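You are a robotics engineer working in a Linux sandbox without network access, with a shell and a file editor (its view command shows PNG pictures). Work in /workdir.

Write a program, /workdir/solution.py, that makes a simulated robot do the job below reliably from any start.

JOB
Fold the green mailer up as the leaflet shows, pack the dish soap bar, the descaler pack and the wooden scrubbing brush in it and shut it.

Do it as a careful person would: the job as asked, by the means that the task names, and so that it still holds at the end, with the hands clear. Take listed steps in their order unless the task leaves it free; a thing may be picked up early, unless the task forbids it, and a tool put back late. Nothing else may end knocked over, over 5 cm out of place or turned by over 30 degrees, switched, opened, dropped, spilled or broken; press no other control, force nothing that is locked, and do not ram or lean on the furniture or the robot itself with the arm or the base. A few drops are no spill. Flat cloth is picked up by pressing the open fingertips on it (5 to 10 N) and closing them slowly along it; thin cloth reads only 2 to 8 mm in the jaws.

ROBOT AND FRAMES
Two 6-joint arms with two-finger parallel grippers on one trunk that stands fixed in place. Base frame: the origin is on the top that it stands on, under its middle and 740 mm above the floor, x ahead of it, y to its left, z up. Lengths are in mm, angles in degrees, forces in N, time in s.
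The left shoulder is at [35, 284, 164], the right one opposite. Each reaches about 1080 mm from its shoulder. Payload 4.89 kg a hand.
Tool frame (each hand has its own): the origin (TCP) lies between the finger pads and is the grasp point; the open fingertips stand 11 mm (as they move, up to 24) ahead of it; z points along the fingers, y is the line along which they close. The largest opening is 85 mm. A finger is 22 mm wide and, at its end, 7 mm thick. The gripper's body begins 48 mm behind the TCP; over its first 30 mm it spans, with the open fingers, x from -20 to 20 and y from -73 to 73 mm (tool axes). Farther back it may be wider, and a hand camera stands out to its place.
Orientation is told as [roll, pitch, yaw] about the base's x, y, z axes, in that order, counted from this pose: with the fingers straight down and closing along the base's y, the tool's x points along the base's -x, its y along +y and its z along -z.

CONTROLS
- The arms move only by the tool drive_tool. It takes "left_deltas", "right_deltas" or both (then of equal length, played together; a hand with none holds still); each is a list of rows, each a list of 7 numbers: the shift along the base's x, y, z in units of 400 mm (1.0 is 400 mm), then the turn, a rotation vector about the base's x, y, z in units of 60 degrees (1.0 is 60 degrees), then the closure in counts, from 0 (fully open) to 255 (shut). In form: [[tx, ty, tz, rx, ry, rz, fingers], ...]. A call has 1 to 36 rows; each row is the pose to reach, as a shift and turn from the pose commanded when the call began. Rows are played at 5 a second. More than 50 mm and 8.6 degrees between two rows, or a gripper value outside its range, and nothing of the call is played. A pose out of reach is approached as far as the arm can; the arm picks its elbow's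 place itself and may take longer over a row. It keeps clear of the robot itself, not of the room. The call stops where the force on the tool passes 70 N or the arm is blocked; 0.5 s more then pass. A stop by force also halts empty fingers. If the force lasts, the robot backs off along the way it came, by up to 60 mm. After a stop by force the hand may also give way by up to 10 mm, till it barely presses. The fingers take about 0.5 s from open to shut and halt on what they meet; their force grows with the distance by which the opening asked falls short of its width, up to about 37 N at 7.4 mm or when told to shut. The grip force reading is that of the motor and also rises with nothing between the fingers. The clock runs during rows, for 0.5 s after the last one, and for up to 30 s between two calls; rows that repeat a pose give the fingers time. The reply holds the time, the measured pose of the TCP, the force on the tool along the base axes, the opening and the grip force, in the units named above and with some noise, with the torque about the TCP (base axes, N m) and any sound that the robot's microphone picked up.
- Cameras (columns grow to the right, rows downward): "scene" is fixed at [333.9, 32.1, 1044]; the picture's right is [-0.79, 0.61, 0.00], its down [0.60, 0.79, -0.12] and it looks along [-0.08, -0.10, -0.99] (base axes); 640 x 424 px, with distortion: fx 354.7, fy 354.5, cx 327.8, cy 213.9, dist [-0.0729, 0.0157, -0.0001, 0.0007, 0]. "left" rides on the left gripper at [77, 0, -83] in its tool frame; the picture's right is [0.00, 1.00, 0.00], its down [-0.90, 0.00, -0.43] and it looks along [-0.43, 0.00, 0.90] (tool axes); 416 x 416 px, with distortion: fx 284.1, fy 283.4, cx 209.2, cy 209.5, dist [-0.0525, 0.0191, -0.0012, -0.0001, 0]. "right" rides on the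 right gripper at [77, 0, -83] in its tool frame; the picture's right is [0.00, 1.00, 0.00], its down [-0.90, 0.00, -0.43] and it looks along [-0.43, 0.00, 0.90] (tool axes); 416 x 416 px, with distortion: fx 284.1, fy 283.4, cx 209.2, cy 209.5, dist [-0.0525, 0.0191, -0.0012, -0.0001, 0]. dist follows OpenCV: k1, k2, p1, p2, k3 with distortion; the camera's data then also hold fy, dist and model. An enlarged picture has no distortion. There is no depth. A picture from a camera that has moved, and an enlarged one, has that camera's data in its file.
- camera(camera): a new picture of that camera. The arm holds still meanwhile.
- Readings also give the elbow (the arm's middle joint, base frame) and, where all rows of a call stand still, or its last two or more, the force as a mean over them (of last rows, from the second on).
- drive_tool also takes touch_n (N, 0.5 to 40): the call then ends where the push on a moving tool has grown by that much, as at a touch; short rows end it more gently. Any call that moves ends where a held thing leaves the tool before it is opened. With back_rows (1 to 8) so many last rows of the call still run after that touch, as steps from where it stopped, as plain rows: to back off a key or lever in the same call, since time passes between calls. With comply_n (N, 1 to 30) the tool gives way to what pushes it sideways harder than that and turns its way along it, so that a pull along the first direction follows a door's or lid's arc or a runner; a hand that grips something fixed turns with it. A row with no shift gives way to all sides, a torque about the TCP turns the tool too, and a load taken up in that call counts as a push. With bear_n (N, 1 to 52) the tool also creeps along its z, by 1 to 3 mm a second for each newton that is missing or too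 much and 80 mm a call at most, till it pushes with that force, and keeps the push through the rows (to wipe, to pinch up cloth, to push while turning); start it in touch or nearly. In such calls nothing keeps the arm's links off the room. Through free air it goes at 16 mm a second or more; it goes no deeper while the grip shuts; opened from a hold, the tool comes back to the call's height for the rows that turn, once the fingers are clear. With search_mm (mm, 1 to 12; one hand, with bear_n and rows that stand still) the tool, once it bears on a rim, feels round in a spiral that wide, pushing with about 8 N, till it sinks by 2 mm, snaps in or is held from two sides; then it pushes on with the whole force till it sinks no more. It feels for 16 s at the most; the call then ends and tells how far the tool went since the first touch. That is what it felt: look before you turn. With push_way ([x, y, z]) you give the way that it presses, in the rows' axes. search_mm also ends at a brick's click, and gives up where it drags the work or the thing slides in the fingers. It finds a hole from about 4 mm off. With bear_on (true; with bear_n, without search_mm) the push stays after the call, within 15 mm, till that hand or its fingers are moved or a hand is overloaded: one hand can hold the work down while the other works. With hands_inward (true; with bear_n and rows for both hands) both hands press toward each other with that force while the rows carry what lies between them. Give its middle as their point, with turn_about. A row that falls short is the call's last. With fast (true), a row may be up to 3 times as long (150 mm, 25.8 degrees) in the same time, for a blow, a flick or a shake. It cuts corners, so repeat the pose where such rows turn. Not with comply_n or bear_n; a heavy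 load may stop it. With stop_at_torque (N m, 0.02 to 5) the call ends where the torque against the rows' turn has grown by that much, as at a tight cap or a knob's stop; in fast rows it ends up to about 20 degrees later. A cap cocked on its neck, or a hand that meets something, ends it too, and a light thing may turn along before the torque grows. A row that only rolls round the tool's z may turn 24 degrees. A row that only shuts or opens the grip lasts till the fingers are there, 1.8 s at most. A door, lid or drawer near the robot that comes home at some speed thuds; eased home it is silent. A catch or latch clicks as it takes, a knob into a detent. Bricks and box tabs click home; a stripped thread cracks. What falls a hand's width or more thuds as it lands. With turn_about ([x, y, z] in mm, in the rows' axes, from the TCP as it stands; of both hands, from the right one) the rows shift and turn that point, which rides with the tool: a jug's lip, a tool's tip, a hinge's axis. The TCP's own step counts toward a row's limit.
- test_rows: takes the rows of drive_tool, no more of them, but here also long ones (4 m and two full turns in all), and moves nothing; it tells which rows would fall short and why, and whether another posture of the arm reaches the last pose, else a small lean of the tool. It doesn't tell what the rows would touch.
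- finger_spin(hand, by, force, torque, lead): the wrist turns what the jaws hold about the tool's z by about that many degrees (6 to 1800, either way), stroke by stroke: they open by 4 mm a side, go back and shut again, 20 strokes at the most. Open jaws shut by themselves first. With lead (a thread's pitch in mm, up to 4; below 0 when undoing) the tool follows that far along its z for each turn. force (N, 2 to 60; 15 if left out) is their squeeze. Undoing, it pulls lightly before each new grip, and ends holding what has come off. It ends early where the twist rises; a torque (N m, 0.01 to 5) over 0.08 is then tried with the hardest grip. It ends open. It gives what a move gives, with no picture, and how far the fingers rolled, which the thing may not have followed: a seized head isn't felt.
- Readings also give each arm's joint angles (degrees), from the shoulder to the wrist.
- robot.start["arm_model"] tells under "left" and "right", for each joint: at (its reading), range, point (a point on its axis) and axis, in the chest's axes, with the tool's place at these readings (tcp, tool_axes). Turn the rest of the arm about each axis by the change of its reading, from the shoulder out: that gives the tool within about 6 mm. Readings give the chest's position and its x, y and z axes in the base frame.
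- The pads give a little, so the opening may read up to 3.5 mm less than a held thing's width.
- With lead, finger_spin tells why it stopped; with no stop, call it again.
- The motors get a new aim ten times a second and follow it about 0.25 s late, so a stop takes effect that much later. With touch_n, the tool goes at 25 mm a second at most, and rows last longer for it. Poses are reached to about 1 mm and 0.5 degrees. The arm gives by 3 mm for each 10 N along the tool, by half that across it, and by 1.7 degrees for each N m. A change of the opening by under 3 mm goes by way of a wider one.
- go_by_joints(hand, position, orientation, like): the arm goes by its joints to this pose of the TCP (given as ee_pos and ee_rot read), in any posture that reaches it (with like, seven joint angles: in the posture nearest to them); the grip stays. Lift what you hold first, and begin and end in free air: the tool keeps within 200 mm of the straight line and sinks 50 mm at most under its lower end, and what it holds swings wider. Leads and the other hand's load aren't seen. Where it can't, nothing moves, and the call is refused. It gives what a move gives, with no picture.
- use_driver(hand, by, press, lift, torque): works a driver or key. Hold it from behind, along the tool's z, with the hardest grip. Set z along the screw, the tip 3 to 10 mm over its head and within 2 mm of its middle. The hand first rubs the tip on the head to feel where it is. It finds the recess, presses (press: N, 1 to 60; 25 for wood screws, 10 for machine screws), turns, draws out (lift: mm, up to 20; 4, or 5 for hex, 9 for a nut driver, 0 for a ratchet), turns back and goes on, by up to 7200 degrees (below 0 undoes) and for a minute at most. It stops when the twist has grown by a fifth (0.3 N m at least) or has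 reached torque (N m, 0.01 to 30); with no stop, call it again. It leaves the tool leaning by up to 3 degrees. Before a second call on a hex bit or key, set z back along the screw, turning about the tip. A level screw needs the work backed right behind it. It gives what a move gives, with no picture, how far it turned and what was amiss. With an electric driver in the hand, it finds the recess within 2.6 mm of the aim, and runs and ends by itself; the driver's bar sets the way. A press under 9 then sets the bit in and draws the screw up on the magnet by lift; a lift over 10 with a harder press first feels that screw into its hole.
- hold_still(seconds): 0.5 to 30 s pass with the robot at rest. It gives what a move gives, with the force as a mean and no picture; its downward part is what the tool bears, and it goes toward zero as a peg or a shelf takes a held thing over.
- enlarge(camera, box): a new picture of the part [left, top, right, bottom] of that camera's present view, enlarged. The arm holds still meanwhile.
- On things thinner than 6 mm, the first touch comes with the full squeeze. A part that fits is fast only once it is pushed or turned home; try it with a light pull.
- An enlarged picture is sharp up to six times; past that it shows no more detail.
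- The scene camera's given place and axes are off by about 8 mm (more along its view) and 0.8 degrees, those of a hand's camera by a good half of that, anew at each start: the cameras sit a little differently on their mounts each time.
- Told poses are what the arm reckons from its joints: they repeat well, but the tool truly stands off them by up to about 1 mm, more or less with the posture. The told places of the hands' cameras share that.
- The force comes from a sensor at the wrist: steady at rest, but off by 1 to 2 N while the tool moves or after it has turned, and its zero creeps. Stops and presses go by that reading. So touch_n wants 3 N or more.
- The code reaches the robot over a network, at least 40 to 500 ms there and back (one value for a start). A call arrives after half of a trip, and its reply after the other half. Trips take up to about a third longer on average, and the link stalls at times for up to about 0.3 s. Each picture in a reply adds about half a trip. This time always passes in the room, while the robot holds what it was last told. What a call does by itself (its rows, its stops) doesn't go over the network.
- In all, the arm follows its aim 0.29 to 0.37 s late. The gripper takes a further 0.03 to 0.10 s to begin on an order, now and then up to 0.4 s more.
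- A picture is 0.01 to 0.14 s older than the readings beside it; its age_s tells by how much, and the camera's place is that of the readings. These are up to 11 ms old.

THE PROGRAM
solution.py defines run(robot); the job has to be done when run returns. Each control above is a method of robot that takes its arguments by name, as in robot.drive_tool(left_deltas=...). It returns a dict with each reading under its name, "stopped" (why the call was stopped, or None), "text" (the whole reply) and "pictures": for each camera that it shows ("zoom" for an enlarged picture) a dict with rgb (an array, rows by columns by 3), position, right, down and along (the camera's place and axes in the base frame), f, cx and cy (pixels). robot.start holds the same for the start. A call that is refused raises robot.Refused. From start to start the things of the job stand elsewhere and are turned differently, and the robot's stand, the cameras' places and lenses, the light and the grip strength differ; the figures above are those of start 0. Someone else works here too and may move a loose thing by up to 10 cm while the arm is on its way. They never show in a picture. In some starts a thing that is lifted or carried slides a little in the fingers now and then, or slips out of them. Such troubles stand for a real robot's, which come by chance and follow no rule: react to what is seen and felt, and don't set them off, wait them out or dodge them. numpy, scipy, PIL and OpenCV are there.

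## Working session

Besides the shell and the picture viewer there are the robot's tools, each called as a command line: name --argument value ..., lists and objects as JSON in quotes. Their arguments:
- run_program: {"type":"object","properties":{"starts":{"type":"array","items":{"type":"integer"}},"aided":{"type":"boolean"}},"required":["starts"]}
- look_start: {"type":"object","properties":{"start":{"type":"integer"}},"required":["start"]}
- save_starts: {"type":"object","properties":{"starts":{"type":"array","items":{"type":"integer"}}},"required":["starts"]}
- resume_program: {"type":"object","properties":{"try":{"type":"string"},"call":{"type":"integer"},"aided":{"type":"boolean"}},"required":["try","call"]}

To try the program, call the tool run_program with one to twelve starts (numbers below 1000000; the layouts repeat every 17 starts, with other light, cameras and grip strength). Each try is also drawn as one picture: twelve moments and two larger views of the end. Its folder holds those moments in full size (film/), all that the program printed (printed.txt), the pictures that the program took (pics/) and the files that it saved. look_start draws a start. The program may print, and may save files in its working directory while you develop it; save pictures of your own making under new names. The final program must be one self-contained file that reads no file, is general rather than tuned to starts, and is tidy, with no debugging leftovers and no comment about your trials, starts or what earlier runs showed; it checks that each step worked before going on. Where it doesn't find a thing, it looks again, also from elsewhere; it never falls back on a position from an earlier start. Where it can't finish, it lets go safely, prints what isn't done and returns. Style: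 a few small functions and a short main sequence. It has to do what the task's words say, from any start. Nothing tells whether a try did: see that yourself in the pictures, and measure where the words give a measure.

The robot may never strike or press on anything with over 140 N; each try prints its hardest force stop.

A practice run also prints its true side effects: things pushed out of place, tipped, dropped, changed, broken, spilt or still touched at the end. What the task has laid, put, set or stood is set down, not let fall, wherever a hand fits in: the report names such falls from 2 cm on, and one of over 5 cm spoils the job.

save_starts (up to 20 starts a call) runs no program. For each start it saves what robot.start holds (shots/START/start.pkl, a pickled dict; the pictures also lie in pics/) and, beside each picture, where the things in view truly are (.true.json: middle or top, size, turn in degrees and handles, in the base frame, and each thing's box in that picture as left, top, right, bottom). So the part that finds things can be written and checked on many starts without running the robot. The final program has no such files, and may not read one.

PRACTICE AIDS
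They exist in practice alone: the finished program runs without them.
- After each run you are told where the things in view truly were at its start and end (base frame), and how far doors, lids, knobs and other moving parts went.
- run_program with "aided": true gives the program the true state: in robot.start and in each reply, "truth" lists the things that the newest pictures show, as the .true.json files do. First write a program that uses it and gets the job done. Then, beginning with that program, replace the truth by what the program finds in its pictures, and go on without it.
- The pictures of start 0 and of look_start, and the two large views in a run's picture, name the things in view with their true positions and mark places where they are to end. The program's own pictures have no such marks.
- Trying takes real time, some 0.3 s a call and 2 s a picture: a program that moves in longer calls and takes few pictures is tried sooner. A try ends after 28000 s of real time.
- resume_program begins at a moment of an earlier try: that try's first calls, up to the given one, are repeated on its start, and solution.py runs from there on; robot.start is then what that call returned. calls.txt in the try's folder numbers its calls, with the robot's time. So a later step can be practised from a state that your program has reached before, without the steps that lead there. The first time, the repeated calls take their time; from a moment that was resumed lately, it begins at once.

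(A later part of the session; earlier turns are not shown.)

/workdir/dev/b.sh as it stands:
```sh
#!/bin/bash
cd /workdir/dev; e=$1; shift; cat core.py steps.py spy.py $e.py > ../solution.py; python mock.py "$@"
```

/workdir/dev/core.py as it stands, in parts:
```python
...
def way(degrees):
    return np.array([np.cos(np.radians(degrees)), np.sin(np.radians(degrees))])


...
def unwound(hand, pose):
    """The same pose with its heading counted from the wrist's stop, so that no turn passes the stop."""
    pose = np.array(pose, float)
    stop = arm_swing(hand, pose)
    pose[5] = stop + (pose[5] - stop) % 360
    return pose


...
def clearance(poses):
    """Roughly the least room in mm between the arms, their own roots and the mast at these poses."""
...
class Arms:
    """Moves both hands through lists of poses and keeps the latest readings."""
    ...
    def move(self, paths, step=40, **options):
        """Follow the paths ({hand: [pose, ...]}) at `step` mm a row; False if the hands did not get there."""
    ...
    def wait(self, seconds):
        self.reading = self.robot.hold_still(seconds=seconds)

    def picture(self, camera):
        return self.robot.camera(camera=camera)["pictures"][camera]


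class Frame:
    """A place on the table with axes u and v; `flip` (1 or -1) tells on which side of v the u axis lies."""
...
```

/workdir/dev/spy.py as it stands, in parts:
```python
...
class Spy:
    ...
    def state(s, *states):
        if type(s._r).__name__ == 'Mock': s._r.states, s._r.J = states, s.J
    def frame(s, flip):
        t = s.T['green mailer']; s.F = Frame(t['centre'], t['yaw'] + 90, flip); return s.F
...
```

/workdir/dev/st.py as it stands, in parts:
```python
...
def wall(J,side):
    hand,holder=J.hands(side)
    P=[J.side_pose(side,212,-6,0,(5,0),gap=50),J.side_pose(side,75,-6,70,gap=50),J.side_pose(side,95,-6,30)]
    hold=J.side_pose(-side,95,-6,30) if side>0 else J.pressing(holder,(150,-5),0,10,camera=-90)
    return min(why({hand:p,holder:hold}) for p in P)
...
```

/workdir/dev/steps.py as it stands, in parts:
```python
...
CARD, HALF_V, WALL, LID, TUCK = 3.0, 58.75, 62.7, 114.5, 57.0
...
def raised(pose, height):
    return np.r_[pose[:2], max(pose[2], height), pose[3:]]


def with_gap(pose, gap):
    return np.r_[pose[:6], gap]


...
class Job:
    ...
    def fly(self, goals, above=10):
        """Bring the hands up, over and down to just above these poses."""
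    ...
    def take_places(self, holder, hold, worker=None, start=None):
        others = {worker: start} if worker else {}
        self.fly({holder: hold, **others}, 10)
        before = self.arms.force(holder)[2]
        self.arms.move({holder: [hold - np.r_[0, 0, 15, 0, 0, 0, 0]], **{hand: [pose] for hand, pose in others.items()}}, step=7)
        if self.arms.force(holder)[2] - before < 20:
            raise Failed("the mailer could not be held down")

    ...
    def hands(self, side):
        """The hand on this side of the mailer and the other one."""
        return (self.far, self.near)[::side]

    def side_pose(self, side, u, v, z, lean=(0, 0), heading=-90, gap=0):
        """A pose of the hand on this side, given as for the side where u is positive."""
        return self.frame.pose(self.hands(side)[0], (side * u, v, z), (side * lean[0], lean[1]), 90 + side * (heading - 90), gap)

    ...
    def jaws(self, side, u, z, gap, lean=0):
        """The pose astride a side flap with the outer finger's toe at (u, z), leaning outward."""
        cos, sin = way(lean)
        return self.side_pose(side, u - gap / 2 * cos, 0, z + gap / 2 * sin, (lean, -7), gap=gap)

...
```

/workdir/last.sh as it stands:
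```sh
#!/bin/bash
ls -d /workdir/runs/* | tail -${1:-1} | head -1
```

```bash
cd /workdir/dev
cat >> steps.py <<'E'

    def on_wall(self, side):
        """The pose in which the fingertips rest on the outer edge of a finished side wall."""
        return self.side_pose(side, 103, -38, 65, (18, 0), 0)

    def wing(self, side):
        arms, (hand, holder) = self.arms, self.hands(side)
        path = [self.side_pose(side, u, v, 106, lean * way(toward)) for u, v, lean, toward in (
            (130, 88, 12, 45), (130, 58, 12, 30), (116, 32, 18, -10), (88, 20, 22, -40), (62, 28, 24, -70), (52, 44, 25, -90), (52, 56, 22, -90))]
        self.fly({hand: path[0]}, 0)
        for pose in path[1:]:
            arms.move({hand: [pose]}, step=10)
        arms.wait(8)
        arms.move({hand: [self.side_pose(side, u, v, 106, (0, -25)) for u, v in ((50, 30), (55, -15))]}, step=10)

    def crease_tuck(self, hand, u, camera):
        arms = self.arms

        def pinch(lid, pitch, gap=0):
            v, z = np.array([HALF_V + 4, WALL + 1]) + LID * way(90 + lid) + (TUCK - 20) * way(90 + pitch)
            return self.frame.pose(hand, (u, v, z), (0, -pitch), camera, gap)

        self.fly({hand: pinch(-5, -5, 70)}, 0)
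        arms.move({hand: [pinch(-5, -5)] * 4})
        arms.move({hand: [pinch(-min(15, 5 + a / 2), a) for a in range(0, 66, 5)]})
        arms.wait(3)
        arms.move({hand: [pinch(-a / 4, a) for a in (55, 45, 35)] + [pinch(-8, 35, 40)] * 2})
        arms.move({hand: [arms.pose[hand] + np.r_[self.frame.axes @ [0, *35 * way(125)], 0, 0, 0, 0]]})

    def shut(self, hand, u, camera):
        arms = self.arms

        def astride(slope, fold, radius, gap=None):
            """One toe on the tuck flap, `radius` from its crease, and the other on the lid."""
            corner = np.array([HALF_V + 4, WALL + 1]) + LID * way(180 - slope)
            v, z = corner + radius * way(180 - slope + fold) + 1.5 * way(90 - slope + fold)
            gap = gap or corner[0] - v + (corner[1] - z + 1.5 / way(slope)[0]) / np.tan(np.radians(slope))
            return self.frame.pose(hand, (u, v + gap / 2, z), (0, 0), camera, gap)

        arms.move({hand: [raised(astride(95, 50, 42, 70), 240)]})
        for at in ((95, 50, 42, 70), (92, 70, 42, 70), (88, 90, 42, 70), (85, 110, 40, 70), (80, 111, 40), (70, 111, 40), (60, 111, 38), (50, 111, 37), (40, 111, 35), (32, 111, 33), (25, 110, 30), (18, 104, 25)):
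            arms.move({hand: [astride(*at)]}, step=6)
        arms.move({hand: [self.frame.pose(hand, (u, v, z), (0, 0), camera, 80) for v, z in ((-40, 82), (-65, 80), (-75, 66))]}, step=5)
        arms.move({hand: [self.frame.pose(hand, (u, -75, 61), (0, 0), camera, 80)]}, step=3)
        arms.wait(8)
        arms.move({hand: [self.frame.pose(hand, (u, -75, 120), (0, 0), camera, 80)]}, step=10)

    def pack(self, centre, heading, width, u):
        arms, hand = self.arms, self.far
        poses = [unwound(hand, [*centre[:2], 12, *10 * way(h), h, width + 22]) for h in (heading, heading + 180)]
        pose = max(poses, key=lambda pose: clearance({hand: pose}))
        self.height = 90
        self.fly({hand: pose}, 25)
        arms.move({hand: [pose - np.r_[0, 0, 12, 0, 0, 0, 0]]}, step=4, touch_n=5)
        pose = arms.pose[hand] + np.r_[0, 0, 1.5, 0, 0, 0, 0]
        arms.move({hand: [pose, with_gap(pose, width), with_gap(pose, width - 12), with_gap(pose, width - 12)]})
        first = np.clip(u, -22, 22)

        def at(u, z, gap):
            return self.frame.pose(hand, (u, 4, z), (0, -10), -90, gap)

        self.fly({hand: at(first, 7, width - 12)}, 12)
        arms.move({hand: [at(first, 4, width - 12)]}, step=3, touch_n=4)
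        arms.move({hand: [at(first, 7, width + 5)] * 3 + [at(first, 35, width + 5)]}, step=10)
        if first != u:
            back = np.sign(u) * (width / 2 + 7.5)
            arms.move({hand: [at(first - back * 1.2, 35, 0), at(first - back * 1.2, 35, 0), at(first - back * 1.2, 10, 0), at(u - back, 10, 0), at(first - back, 14, 0)]}, step=7)
E
cat > e14.py <<'E'
def run(robot):
    robot=Spy(robot); A=robot.arms=Arms(robot)
    J=Job(A,robot.frame(1)); robot.J=J; J.height=250; h='right'
    if type(robot._r).__name__=='Mock': J.frame=Frame((255,-160),213,1); J.fly({h:J.jaws(-1,95,3,0),'left':J.side_pose(1,93,0,80,(0,-7))},0)
    else: A.aim[h]=(A.aim[h][0]-9*Z,A.aim[h][1]); A.pose[h][6]=0
    J.frame=Frame((255,-115),210,1)
    A.move({'left':[raised(A.pose['left'],80)+np.r_[100,100,0,0,0,0,0]]})
    A.move({h:[A.pose[h],J.jaws(-1,95,4.5,0)]+[J.jaws(-1,110,6,30)]*2},step=12)
    A.picture('scene'); J.frame=robot.frame(1)
    S=dict(FW=86,BW=86,L=4,TF=3,RBE=90,RFE=90,LFE=90,LBE=90,LOW=90,ROW=90,LWT=90,RWT=90,LIW=90,RIW=90); robot.state(S)
    J.take_places(h,J.on_wall(-1))
    for c,yaw,w,u in (((264,228),-91,42,-55),((120,227),-86,46,53),((192,227),-92,36,-2)): J.pack(c,yaw,w,u)
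    A.picture('left')
    J.height=200; J.wing(1); robot.state({**S,'RLW':98})
    J.height=250; J.take_places('left',J.on_wall(1),h,J.side_pose(-1,130,88,250)); J.wing(-1); robot.state({**S,'RLW':98,'LLW':98})
    J.crease_tuck(h,-25,180); robot.state(); J.shut(h,-25,180); A.wait(10)
E
./b.sh e14 16
```

```text
Traceback (most recent call last):
  File "/workdir/dev/mock.py", line 60, in <module>
    m=Mock(st); S['run'](m); print(i,f't={m.t:.0f}',m.worst)
                ~~~~~~~~^^^
  File "sol", line 543, in run
  File "sol", line 299, in take_places
Failed: the mailer could not be held down
```

```bash
cd /workdir/dev; cat core.py; cat b.sh; cat ../lg.sh
```

```text
import re
from itertools import product

import cv2
import numpy as np
from scipy.spatial.distance import cdist
from scipy.spatial.transform import Rotation

HANDS = ("left", "right")
SHOULDER = {"left": np.array([60.0, 420.0, 164.0]), "right": np.array([60.0, -420.0, 164.0])}
SIDE = {"left": 1, "right": -1}
X, Y, Z = np.eye(3)
MAST = np.array([[0, 0, z, 22] for z in range(0, 900, 30)] + [[x, 0, z, 32] for x in (-50, -10, 30) for z in (30, 70)])


class Failed(Exception):
    """A step did not work and cannot be put right."""


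def turn(axis, degrees):
    return Rotation.from_rotvec(np.radians(degrees) * np.asarray(axis, float)).as_matrix()


def way(degrees):
    return np.array([np.cos(np.radians(degrees)), np.sin(np.radians(degrees))])


def bearing(vector):
    return np.degrees(np.arctan2(vector[1], vector[0]))


def wrap(degrees, period=360):
    return (degrees + period / 2) % period - period / 2


# A hand's pose is [x, y, z, lean_x, lean_y, heading, gap]: the point between the fingertips, the
# degrees that the wrist leans toward x and y, the direction of the camera's side, and the opening.

def tool_frame(pose):
    """The TCP and the tool's axes for a pose."""
    axes = turn([-pose[4], pose[3], 0], 1) @ turn(Z, pose[5]) @ np.diag([1.0, -1, -1])
    tip_ahead = np.sqrt(57 ** 2 - (max(pose[6], 0) / 2 - 5.5) ** 2) - 32.6
    return pose[:3] - tip_ahead * axes[:, 2], axes


def arm_swing(hand, pose):
    """The direction in which the arm points for a pose."""
    tcp, axes = tool_frame(pose)
    reach = (tcp - 242 * axes[:, 2] - SHOULDER[hand])[:2]
    return bearing(reach) + SIDE[hand] * np.degrees(np.arcsin(134 / max(np.hypot(*reach), 134)))


def unwound(hand, pose):
    """The same pose with its heading counted from the wrist's stop, so that no turn passes the stop."""
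    pose = np.array(pose, float)
    stop = arm_swing(hand, pose)
    pose[5] = stop + (pose[5] - stop) % 360
    return pose


def arm_balls(hand, pose):
    """Balls [x, y, z, radius] that cover the arm's root, forearm and hand, and the wrist's room in degrees."""
    tcp, axes = tool_frame(pose)
    base, z = SHOULDER[hand], axes[:, 2]
    wrist = tcp - 242 * z
    swing = arm_swing(hand, pose)
    out, side = np.append(way(swing), 0), np.append(way(swing - 90 * SIDE[hand]), 0)
    link = np.cross(side, z) * SIDE[hand]
    link /= np.linalg.norm(link)
    span = wrist - 100 * link - 134 * side - base
    length = np.linalg.norm(span)
    rise = np.arctan2(span[2], span @ out) + np.arccos(np.clip((425 ** 2 + length ** 2 - 392 ** 2) / (850 * length), -1, 1))
    elbow = base + 425 * (out * np.cos(rise) + Z * np.sin(rise))

    def rod(a, b, radius, count=6):
        return np.c_[np.linspace(a, b, count), np.full(count, radius)]

    def tool(x, y, behind):
        return tcp + axes @ [x, y, -behind]

    root = [rod(base - 110 * Z, base + 20 * Z, 72), rod(base + 38 * side, base + 158 * side, 72),
            rod(base + 138 * side, elbow + 138 * side, 52, 10)]
    fingers = [rod(tool(0, s * (pose[6] / 2 + 15), 28), tool(0, s * y, behind), 13, 4)
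               for s in (-1, 1) for y, behind in ((pose[6] / 2, -12), (58, 70))]
    end = [rod(base + span - 13 * side, wrist - 100 * link, 45), rod(wrist - 100 * link, wrist + 10 * link, 42),
           rod(wrist - 20 * z, tool(0, 0, 95), 40), rod(tool(-38, 0, 100), tool(80, 0, 98), 22), *fingers]
    room = 175 - np.degrees(np.arccos(np.clip(-link @ axes[:, 0], -1, 1)))
    return np.vstack(root), rod(elbow, base + span, 40, 10), np.vstack(end), min(3 * room, length - 150, 810 - length)


def clearance(poses):
    """Roughly the least room in mm between the arms, their own roots and the mast at these poses."""
    def apart(a, b):
        return (cdist(a[:, :3], b[:, :3]) - a[:, 3:] - b[:, 3]).min()

    rooms, arms = [], []
    for hand, pose in poses.items():
        root, forearm, end, room = arm_balls(hand, pose)
        rooms += [room, apart(root, end) - 10, apart(np.vstack([forearm, end]), MAST)]
        arms.append(np.vstack([root, forearm, end]))
    return min(rooms + [apart(*arms)] if len(arms) == 2 else rooms)


def detour(starts, ends):
    """One pose for each hand to pass on the shortest way that keeps the arms clear of the robot."""
    def stops(hand):
        middle = (starts[hand] + ends[hand]) / 2
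        if np.array_equal(starts[hand], ends[hand]):
            return [middle]
        places = [(x, SIDE[hand] * y) for x, y in ((200, 120), (290, 170), (370, 260), (400, 450), (300, 0), (420, 80))]
        return [middle, starts[hand], ends[hand]] + [np.r_[place, middle[2] + 20, 0, 0, middle[5:]] for place in places]

    def length(a, b):
        return [np.linalg.norm((b[hand] - a[hand]) * [1, 1, 1, 5, 5, 2, 0]) for hand in HANDS]

    def free(a, b, room):
        shares = np.linspace(0, 1, int(max(length(a, b)) / 25) + 2)
        return all(clearance({hand: a[hand] + s * (b[hand] - a[hand]) for hand in HANDS}) >= room for s in shares)

    vias = [dict(zip(HANDS, pair)) for pair in product(*map(stops, HANDS))]
    vias.sort(key=lambda via: np.linalg.norm(length(starts, via)) + np.linalg.norm(length(via, ends)))
    for room in (20, 5):
        room = min(room, clearance(starts) - 3, clearance(ends) - 3)
        for via in vias:
            if free(via, starts, room) and free(via, ends, room):
                return via
    raise Failed("the hands have no clear way to their places")


class Arms:
    """Moves both hands through lists of poses and keeps the latest readings."""

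    def __init__(self, robot):
        self.robot, self.reading = robot, robot.start
        self.pose, self.aim = {}, {}
        for hand in HANDS:
            self.adopt(hand, min(85.0, self.gap(hand)))

    def gap(self, hand):
        return self.reading[hand + "_finger_gap"]

    def force(self, hand):
        return np.array(self.reading[hand + "_contact_force"], float)

    def measured(self, hand):
        axes = Rotation.from_euler("xyz", self.reading[hand + "_ee_rot"], degrees=True).as_matrix()
        return np.array(self.reading[hand + "_ee_pos"], float), axes @ np.diag([-1.0, 1, -1])

    def adopt(self, hand, gap):
        """Take the measured pose as the commanded one."""
        tcp, axes = self.aim[hand] = self.measured(hand)
        up = -axes[:, 2]
        lean = way(bearing(up)) * np.degrees(np.arccos(np.clip(up[2], -1, 1)))
        heading = bearing(turn([lean[1], -lean[0], 0], 1) @ axes[:, 0])
        pose = np.array([0, 0, 0, *lean, heading, gap])
        pose[:3] = tcp - tool_frame(pose)[0]
        self.pose[hand] = unwound(hand, pose)

    def spread(self, paths, step):
        """Cut the paths into rows; the hands pass their n-th poses together."""
        rows = {hand: [self.pose[hand]] for hand in paths}
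        for i in range(max(map(len, paths.values()))):
            legs = {hand: path[min(i, len(path) - 1)] - rows[hand][-1] for hand, path in paths.items()}
            count = max(max(np.linalg.norm(leg[:3]) / step, np.linalg.norm(leg[3:6]) / 7.0) for leg in legs.values())
            count = max(1, int(np.ceil(count - 1e-6)))
            for hand, leg in legs.items():
                rows[hand] += [rows[hand][-1] + leg * (k + 1) / count for k in range(count)]
        return {hand: poses[1:] for hand, poses in rows.items()}

    def row(self, hand, pose):
        (tcp, axes), (tcp0, axes0) = tool_frame(pose), self.aim[hand]
        spin = np.degrees(Rotation.from_matrix(axes @ axes0.T).as_rotvec())
        return [float(x) for x in (*(tcp - tcp0) / 400, *spin / 60, np.clip(255 - 3 * pose[6], 0, 255))]

    def move(self, paths, step=40, **options):
        """Follow the paths ({hand: [pose, ...]}) at `step` mm a row; False if the hands did not get there."""
        rows, meant = self.spread(paths, step), dict(self.pose)
        for _ in range(12):
            part = {hand: poses[:36] for hand, poses in rows.items()}
            deltas = {hand + "_deltas": [self.row(hand, p) for p in poses] for hand, poses in part.items()}
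            self.reading = self.robot.drive_tool(**deltas, **options)
            stop = self.reading["stopped"] or ""
            short = [hand for hand in part if f"{hand} hand out of reach" in self.reading["text"]]
            for hand, poses in part.items():
                self.pose[hand], self.aim[hand] = poses[-1], tool_frame(poses[-1])
            for hand in HANDS if stop else short:
                self.adopt(hand, self.pose[hand][6])
            parted = re.search(r"row (\d+).*left the tool", stop)
            if short or stop and not parted:
                return False
            rows = {hand: poses[int(parted[1]) - 1 if parted else 36:] for hand, poses in rows.items()}
            if parted:  # Card that slides off a finger ends the call and relaxes both hands.
                rows = self.spread({hand: rows.get(hand, [meant[hand]]) for hand in HANDS}, step)
            elif not any(rows.values()):
                return True
        return False

    def wait(self, seconds):
        self.reading = self.robot.hold_still(seconds=seconds)

    def picture(self, camera):
        return self.robot.camera(camera=camera)["pictures"][camera]


class Frame:
    """A place on the table with axes u and v; `flip` (1 or -1) tells on which side of v the u axis lies."""

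    def __init__(self, origin, v_heading, flip):
        self.origin, self.v_heading, self.flip = np.array([*origin[:2], 0.0]), v_heading, flip
        self.axes = np.array([[*way(v_heading - 90 * flip), 0], [*way(v_heading), 0], Z]).T

    def to_base(self, points):
        return np.asarray(points, float) @ self.axes.T + self.origin

    def from_base(self, points):
        return (np.asarray(points, float) - self.origin) @ self.axes

    def toward(self, goal):
        """Frames on the way from this one to the goal."""
        spin = wrap(goal.v_heading - self.v_heading)
        return [Frame(self.origin + s * (goal.origin - self.origin), self.v_heading + s * spin, self.flip)
                for s in np.linspace(0, 1, int(abs(spin) / 5) + 2)]

    def pose(self, hand, tip, lean=(0, 0), heading=0, gap=0):
        flat = self.axes[:2, :2]
        return unwound(hand, [*self.to_base(tip), *flat @ lean, bearing(flat @ way(heading)), gap])
#!/bin/bash
cd /workdir/dev; e=$1; shift; cat core.py steps.py spy.py $e.py > ../solution.py; python mock.py "$@"
#!/bin/bash
# lg.sh [from[,to]] [nth last run]
sed -n "${1:-1,\$}p" $(/workdir/last.sh ${2:-1})/log.txt | sed -E 's/\[ /[/g; s/\.[0-9]? /  /g; s/\.[0-9]?\]/]/g; s/ +/ /g; s/-0([] ])/0\1/g' | cut -c1-${3:-230}
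```

```bash
cd /workdir/dev; cat steps.py
```

```text
# The mailer in its own frame: u along the front wall, v from the floor's middle toward the lid.
CARD, HALF_V, WALL, LID, TUCK = 3.0, 58.75, 62.7, 114.5, 57.0
EAR_U, EAR, SIDE_U, OUTER, TOP, INNER = 95.0, 54.5, 98.0, 63.0, 7.0, 61.0


def raised(pose, height):
    return np.r_[pose[:2], max(pose[2], height), pose[3:]]


def with_gap(pose, gap):
    return np.r_[pose[:6], gap]


class Flap:
    """A flap that lies on the table, hinged at (u, v), pointing toward `out` degrees; worked by one hand."""

    def __init__(self, frame, hand, hinge, out, length, camera):
        self.frame, self.hand, self.length, self.camera = frame, hand, length, camera
        self.hinge, self.out = np.array([*hinge, CARD / 2]), np.append(way(out), 0)

    def point(self, angle, radius, under=0.0):
        cos, sin = way(angle)
        return self.hinge + self.out * (radius * cos + under * sin) + Z * (radius * sin - under * cos)

    def push(self, angle, bite, drop=0, gap=50, lean=5):
        """The outer finger's toe is `drop` mm below the point of the flap that is `bite` mm in from its edge."""
        cos, sin = way(lean)
        tip = self.point(angle, self.length - bite, CARD / 2) - drop * Z - gap / 2 * (self.out * cos - Z * sin)
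        return self.frame.pose(self.hand, tip, lean * self.out[:2], self.camera, gap)

    def pinch(self, gap=0):
        return self.frame.pose(self.hand, self.point(90, self.length - 18), (0, 0), self.camera, gap)


class Job:
    def __init__(self, arms, frame):
        self.arms, self.frame = arms, frame
        self.near, self.far = HANDS[::-frame.flip]
        self.height = 110

    def fly(self, goals, above=10):
        """Bring the hands up, over and down to just above these poses."""
        def aloft(poses):
            rise = max(0, self.height - min(poses[hand][2] for hand in goals))
            return {**arms.pose, **{hand: raised(poses[hand], min(poses[hand][2] + rise, self.height + 60)) for hand in goals}}

        arms = self.arms
        starts, ends = aloft(arms.pose), aloft(goals)
        via = detour(starts, ends)
        paths = {hand: [starts[hand], via[hand], ends[hand], raised(goal, goal[2] + above)] for hand, goal in goals.items()}
        if not arms.move(paths):
            raise Failed("a hand could not get to its place")

    def fly_alone(self, hand, goal):
        """Bring one hand to a pose and the other out of its way."""
        other = HANDS[hand == "left"]
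        self.fly({hand: goal, other: np.array([380, SIDE[other] * (200 if other == self.far else 480), 260, 0, 0, 180, 50])}, 0)

    def pressing(self, hand, spot, toward, lean=25, gap=0, camera=0):
        """The pose in which the fingertips rest on the card at `spot`, the wrist leaning `toward` degrees."""
        cos, sin = way(lean)
        tip = [*(spot - 11 * cos * way(toward)), CARD + 11 * sin]
        return self.frame.pose(hand, tip, lean * way(toward), toward + camera, gap)

    def take_places(self, holder, hold, worker=None, start=None):
        others = {worker: start} if worker else {}
        self.fly({holder: hold, **others}, 10)
        before = self.arms.force(holder)[2]
        self.arms.move({holder: [hold - np.r_[0, 0, 15, 0, 0, 0, 0]], **{hand: [pose] for hand, pose in others.items()}}, step=7)
        if self.arms.force(holder)[2] - before < 20:
            raise Failed("the mailer could not be held down")

    def lift_edge(self, flap):
        """Stand a flat flap up by the friction of a finger pad on its edge."""
        arms, hand = self.arms, flap.hand
        arms.move({hand: [flap.push(0, 8)]}, step=4)
        arms.move({hand: [flap.push(a, min(8, 10 - a / 14)) for a in (2, 5, 9, 14, 20, 27, 34, 42, 50, 58, 58)]})
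        arms.move({hand: [flap.push(55, -6), flap.push(30, -6), flap.push(5, -6)]}, step=15)
        arms.move({hand: [flap.push(15, 4, 15), flap.push(20, 5, 15), flap.push(27, 4, 15)]}, step=6)
        arms.move({hand: [flap.push(a, max(0, 6 - a / 12), 15, 50 - (a - 25) * 0.43, 5 - (a - 25) / 13) for a in range(34, 91, 8)]})

    def grip(self, flap):
        self.arms.move({flap.hand: [flap.push(90, 18, 0, 22, 0), flap.push(90, 18, 0, 12, 0), flap.pinch(6), flap.pinch(), flap.pinch()]})

    def first_flap(self, hinge_v, out, length, spots_v):
        """The roomiest way to hold the blank and raise this flap where the blank lies."""
        plans = []
        for (worker, holder), lean, u, camera, v, toward, back in product(
                ((self.near, self.far), (self.far, self.near)), (25, 35), (30, -30, 65, -65), (180, 0), spots_v, range(0, 181, 30), (0, 180)):
            flap = Flap(self.frame, worker, (u, hinge_v), out, length, camera)
            hold = self.pressing(holder, (u, v), -np.sign(out) * toward, lean, camera=back)
            sweep = flap.push(0, -8), flap.push(145 if out < 0 else 90, 13, 0, 22, 0)
            plans.append((min(clearance({holder: hold, worker: p}) for p in sweep), flap, holder, hold))
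            if plans[-1][0] > 18:
                break
        return max(plans, key=lambda plan: plan[0])[1:]

    def slide(self, goal):
        """Slide the mailer to the goal frame by its front wall."""
        arms, frames = self.arms, self.frame.toward(goal)
        plans = [(hand, [Flap(frame, hand, (u, -HALF_V), -90, WALL, camera).pinch() for frame in frames])
                 for hand, u, camera in product((self.near, self.far), (30, -30), (180, 0))]
        hand, path = max(plans, key=lambda plan: min(30, *(clearance({plan[0]: pose}) for pose in plan[1])))
        self.fly_alone(hand, with_gap(path[0], 44))
        arms.move({hand: [path[0]] * 3 + path + [path[-1], with_gap(path[-1], 30), with_gap(path[-1], 30)]}, step=15)
        self.frame = goal

    def front_wall(self):
        arms = self.arms
        flap = Flap(self.frame, self.near, (30, -HALF_V), -90, WALL, 180)
        self.take_places(self.far, self.pressing(self.far, (35, 22), 45, 30), flap.hand, flap.push(0, -8))
        self.lift_edge(flap)
        aside = Flap(self.frame, self.near, (-35, -HALF_V), -90, WALL, 180)
        over = [aside.push(a, 13, 0, 22, 0) for a in range(90, 151, 10)]
        arms.move({flap.hand: [flap.push(90, 18, 0, 22, 0), aside.push(90, 18, 0, 22, 0)] + over}, step=20)
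        arms.wait(8)
        arms.move({flap.hand: over[::-1] + [aside.push(a, 13, 0, 22, 0) for a in (80, 70)]})

    def back_wall(self):
        arms, hand = self.arms, self.near
        tuck = Flap(self.frame, hand, (20, HALF_V + WALL + LID), 90, TUCK, 180)
        self.take_places(self.far, self.pressing(self.far, (20, 160), -50, 32), hand, tuck.push(0, -8))
        self.lift_edge(tuck)
        self.grip(tuck)
        self.take_places(self.far, self.pressing(self.far, (150, 0), 0, 32))
        wall = Flap(self.frame, hand, (20, HALF_V), 90, WALL + LID, 180)

        def carry(angle):
            stretch = 1 + 1.5 * max(0, 1 - angle / 70)
            lean = -max(0, angle - 100) * 0.7
            tip = wall.point(angle, wall.length + stretch) + (TUCK - 18) * np.array([0, *way(90 - lean)])
            return self.frame.pose(hand, tip, (0, lean), 180)

        arms.move({hand: [carry(b) for b in range(4, 141, 4)]})
        arms.move({hand: [carry(b) for b in (144, 147, 150)]})
        arms.wait(8)
        arms.move({hand: [carry(b) for b in range(145, 84, -5)]})
        self.height = 250
        arms.move({hand: [with_gap(arms.pose[hand], 70)] * 2})

    def hands(self, side):
        """The hand on this side of the mailer and the other one."""
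        return (self.far, self.near)[::side]

    def side_pose(self, side, u, v, z, lean=(0, 0), heading=-90, gap=0):
        """A pose of the hand on this side, given as for the side where u is positive."""
        return self.frame.pose(self.hands(side)[0], (side * u, v, z), (side * lean[0], lean[1]), 90 + side * (heading - 90), gap)

    def ears(self, side):
        arms, (hand, holder) = self.arms, self.hands(side)
        back = [self.side_pose(side, u, v, z, lean * way(toward), max(toward, -53)) for u, v, z, lean, toward in (
            (154, 92, 17, 26, 0), (145, 80, 17, 27, 0), (142, 45, 17, 27, -10), (128, 28, 17, 24, -40), (103, 20, 17, 20, -65),
            (80, 20, 16, 20, -65), (64, 27, 13, 20, -65), (61, 36, 11, 20, -65))]
        front = [self.side_pose(side, u, v, 13, lean * way(toward)) for u, v, lean, toward in (
            (135, -92, 18, -90), (135, -50, 18, -70), (122, -28, 18, -40), (92, -20, 15, -10), (66, -25, 10, 0), (57, -34, 8, 10))]
        hold = self.pressing(holder, (-side * (55 if side > 0 else 45), -3), 90 + 90 * side, 15, camera=side * (5 if side > 0 else 25))
        self.take_places(holder, hold, hand, back[0])
        arms.move({hand: back[1:]}, step=12)
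        arms.move({hand: back[:3:-1] + [self.side_pose(side, 125, 15, 17, 20 * way(-65), -53)]}, step=15)
        self.fly({hand: front[0]})
        arms.move({hand: front}, step=12)
        arms.move({hand: [self.side_pose(side, u, v, z, (8, -8)) for u, v, z in ((57, -20, 13), (60, 5, 20), (70, 10, 75))]}, step=12)

    def jaws(self, side, u, z, gap, lean=0):
        """The pose astride a side flap with the outer finger's toe at (u, z), leaning outward."""
        cos, sin = way(lean)
        return self.side_pose(side, u - gap / 2 * cos, 0, z + gap / 2 * sin, (lean, -7), gap=gap)

    def hold_ear(self, side):
        hand, other = self.hands(side)
        self.fly({hand: self.side_pose(side, 97, 36, 11, (0, -8), gap=36), other: self.jaws(-side, 225, 135, 60, 20)}, 0)
        self.arms.move({hand: [self.side_pose(side, 95, 36, 11, (0, -8))] * 4}, step=5)
        self.arms.move({hand: [self.side_pose(side, 95, 34, 6, (0, -22))]}, step=2)
        self.arms.move({hand: [self.side_pose(side, 95, 34, -4, (0, -22))]}, step=4)

    def raise_side(self, side):
        arms, (hand, holder) = self.arms, self.hands(side)
        level = arms.pose[holder]
        tilted = level + np.r_[0, 0, 3, -side * 20 * self.frame.axes[:2, 0], 0, 0]
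        arms.move({holder: [tilted]}, step=0.5)
        arms.move({hand: [self.jaws(side, 225, 88, 60, 20), self.jaws(side, 196, 88, 60, 20)]}, step=8)
        arms.move({hand: [self.jaws(side, 155, 92, 60, 10)], holder: [level]}, step=4)
        arms.move({hand: [self.jaws(side, 100, 95, 50)]}, step=8)
        for a in range(20, 101, 20):
            arms.move({hand: [self.jaws(side, 98 - 32 * way(a)[1], 66 + 30 * way(a)[0], 50)]}, step=5)
        arms.move({hand: [self.jaws(side, *at) for at in ((80, 100, 50), (125, 135, 55), (226, 135, 58), (226, 78, 58))]}, step=20)

    def roll_side(self, side):
        arms, (hand, holder) = self.arms, self.hands(side)
        for at in ((109, 76, 58), (106, 58, 54), (105, 45, 50, -3), (106, 33, 46, -7), (108, 25, 40, -10), (110, 21, 35, -12), (103, 18, 17, -6), (98.5, 17, 7), (98.5, 14, 7), (112, 17, 36)):
            arms.move({hand: [self.jaws(side, *at)] * 2}, step=10)

    def on_wall(self, side):
        """The pose in which the fingertips rest on the outer edge of a finished side wall."""
        return self.side_pose(side, 103, -38, 65, (18, 0), 0)

    def wing(self, side):
        arms, (hand, holder) = self.arms, self.hands(side)
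        path = [self.side_pose(side, u, v, 106, lean * way(toward)) for u, v, lean, toward in (
            (130, 88, 12, 45), (130, 58, 12, 30), (116, 32, 18, -10), (88, 20, 22, -40), (62, 28, 24, -70), (52, 44, 25, -90), (52, 56, 22, -90))]
        self.fly({hand: path[0]}, 0)
        for pose in path[1:]:
            arms.move({hand: [pose]}, step=10)
        arms.wait(8)
        arms.move({hand: [self.side_pose(side, u, v, 106, (0, -25)) for u, v in ((50, 30), (55, -15))]}, step=10)

    def crease_tuck(self, hand, u, camera):
        arms = self.arms

        def pinch(lid, pitch, gap=0):
            v, z = np.array([HALF_V + 4, WALL + 1]) + LID * way(90 + lid) + (TUCK - 20) * way(90 + pitch)
            return self.frame.pose(hand, (u, v, z), (0, -pitch), camera, gap)

        self.fly({hand: pinch(-5, -5, 70)}, 0)
        arms.move({hand: [pinch(-5, -5)] * 4})
        arms.move({hand: [pinch(-min(15, 5 + a / 2), a) for a in range(0, 66, 5)]})
        arms.wait(3)
        arms.move({hand: [pinch(-a / 4, a) for a in (55, 45, 35)] + [pinch(-8, 35, 40)] * 2})
        arms.move({hand: [arms.pose[hand] + np.r_[self.frame.axes @ [0, *35 * way(125)], 0, 0, 0, 0]]})

    def shut(self, hand, u, camera):
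        arms = self.arms

        def astride(slope, fold, radius, gap=None):
            """One toe on the tuck flap, `radius` from its crease, and the other on the lid."""
            corner = np.array([HALF_V + 4, WALL + 1]) + LID * way(180 - slope)
            v, z = corner + radius * way(180 - slope + fold) + 1.5 * way(90 - slope + fold)
            gap = gap or corner[0] - v + (corner[1] - z + 1.5 / way(slope)[0]) / np.tan(np.radians(slope))
            return self.frame.pose(hand, (u, v + gap / 2, z), (0, 0), camera, gap)

        arms.move({hand: [raised(astride(95, 50, 42, 70), 240)]})
        for at in ((95, 50, 42, 70), (92, 70, 42, 70), (88, 90, 42, 70), (85, 110, 40, 70), (80, 111, 40), (70, 111, 40), (60, 111, 38), (50, 111, 37), (40, 111, 35), (32, 111, 33), (25, 110, 30), (18, 104, 25)):
            arms.move({hand: [astride(*at)]}, step=6)
        arms.move({hand: [self.frame.pose(hand, (u, v, z), (0, 0), camera, 80) for v, z in ((-40, 82), (-65, 80), (-75, 66))]}, step=5)
        arms.move({hand: [self.frame.pose(hand, (u, -75, 61), (0, 0), camera, 80)]}, step=3)
        arms.wait(8)
        arms.move({hand: [self.frame.pose(hand, (u, -75, 120), (0, 0), camera, 80)]}, step=10)

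    def pack(self, centre, heading, width, u):
        arms, hand = self.arms, self.far
        poses = [unwound(hand, [*centre[:2], 12, *10 * way(h), h, width + 22]) for h in (heading, heading + 180)]
        pose = max(poses, key=lambda pose: clearance({hand: pose}))
        self.height = 90
        self.fly({hand: pose}, 25)
        arms.move({hand: [pose - np.r_[0, 0, 12, 0, 0, 0, 0]]}, step=4, touch_n=5)
        pose = arms.pose[hand] + np.r_[0, 0, 1.5, 0, 0, 0, 0]
        arms.move({hand: [pose, with_gap(pose, width), with_gap(pose, width - 12), with_gap(pose, width - 12)]})
        first = np.clip(u, -22, 22)

        def at(u, z, gap):
            return self.frame.pose(hand, (u, 4, z), (0, -10), -90, gap)

        self.fly({hand: at(first, 7, width - 12)}, 12)
        arms.move({hand: [at(first, 4, width - 12)]}, step=3, touch_n=4)
        arms.move({hand: [at(first, 7, width + 5)] * 3 + [at(first, 35, width + 5)]}, step=10)
        if first != u:
            back = np.sign(u) * (width / 2 + 7.5)
            arms.move({hand: [at(first - back * 1.2, 35, 0), at(first - back * 1.2, 35, 0), at(first - back * 1.2, 10, 0), at(u - back, 10, 0), at(first - back, 14, 0)]}, step=7)
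```

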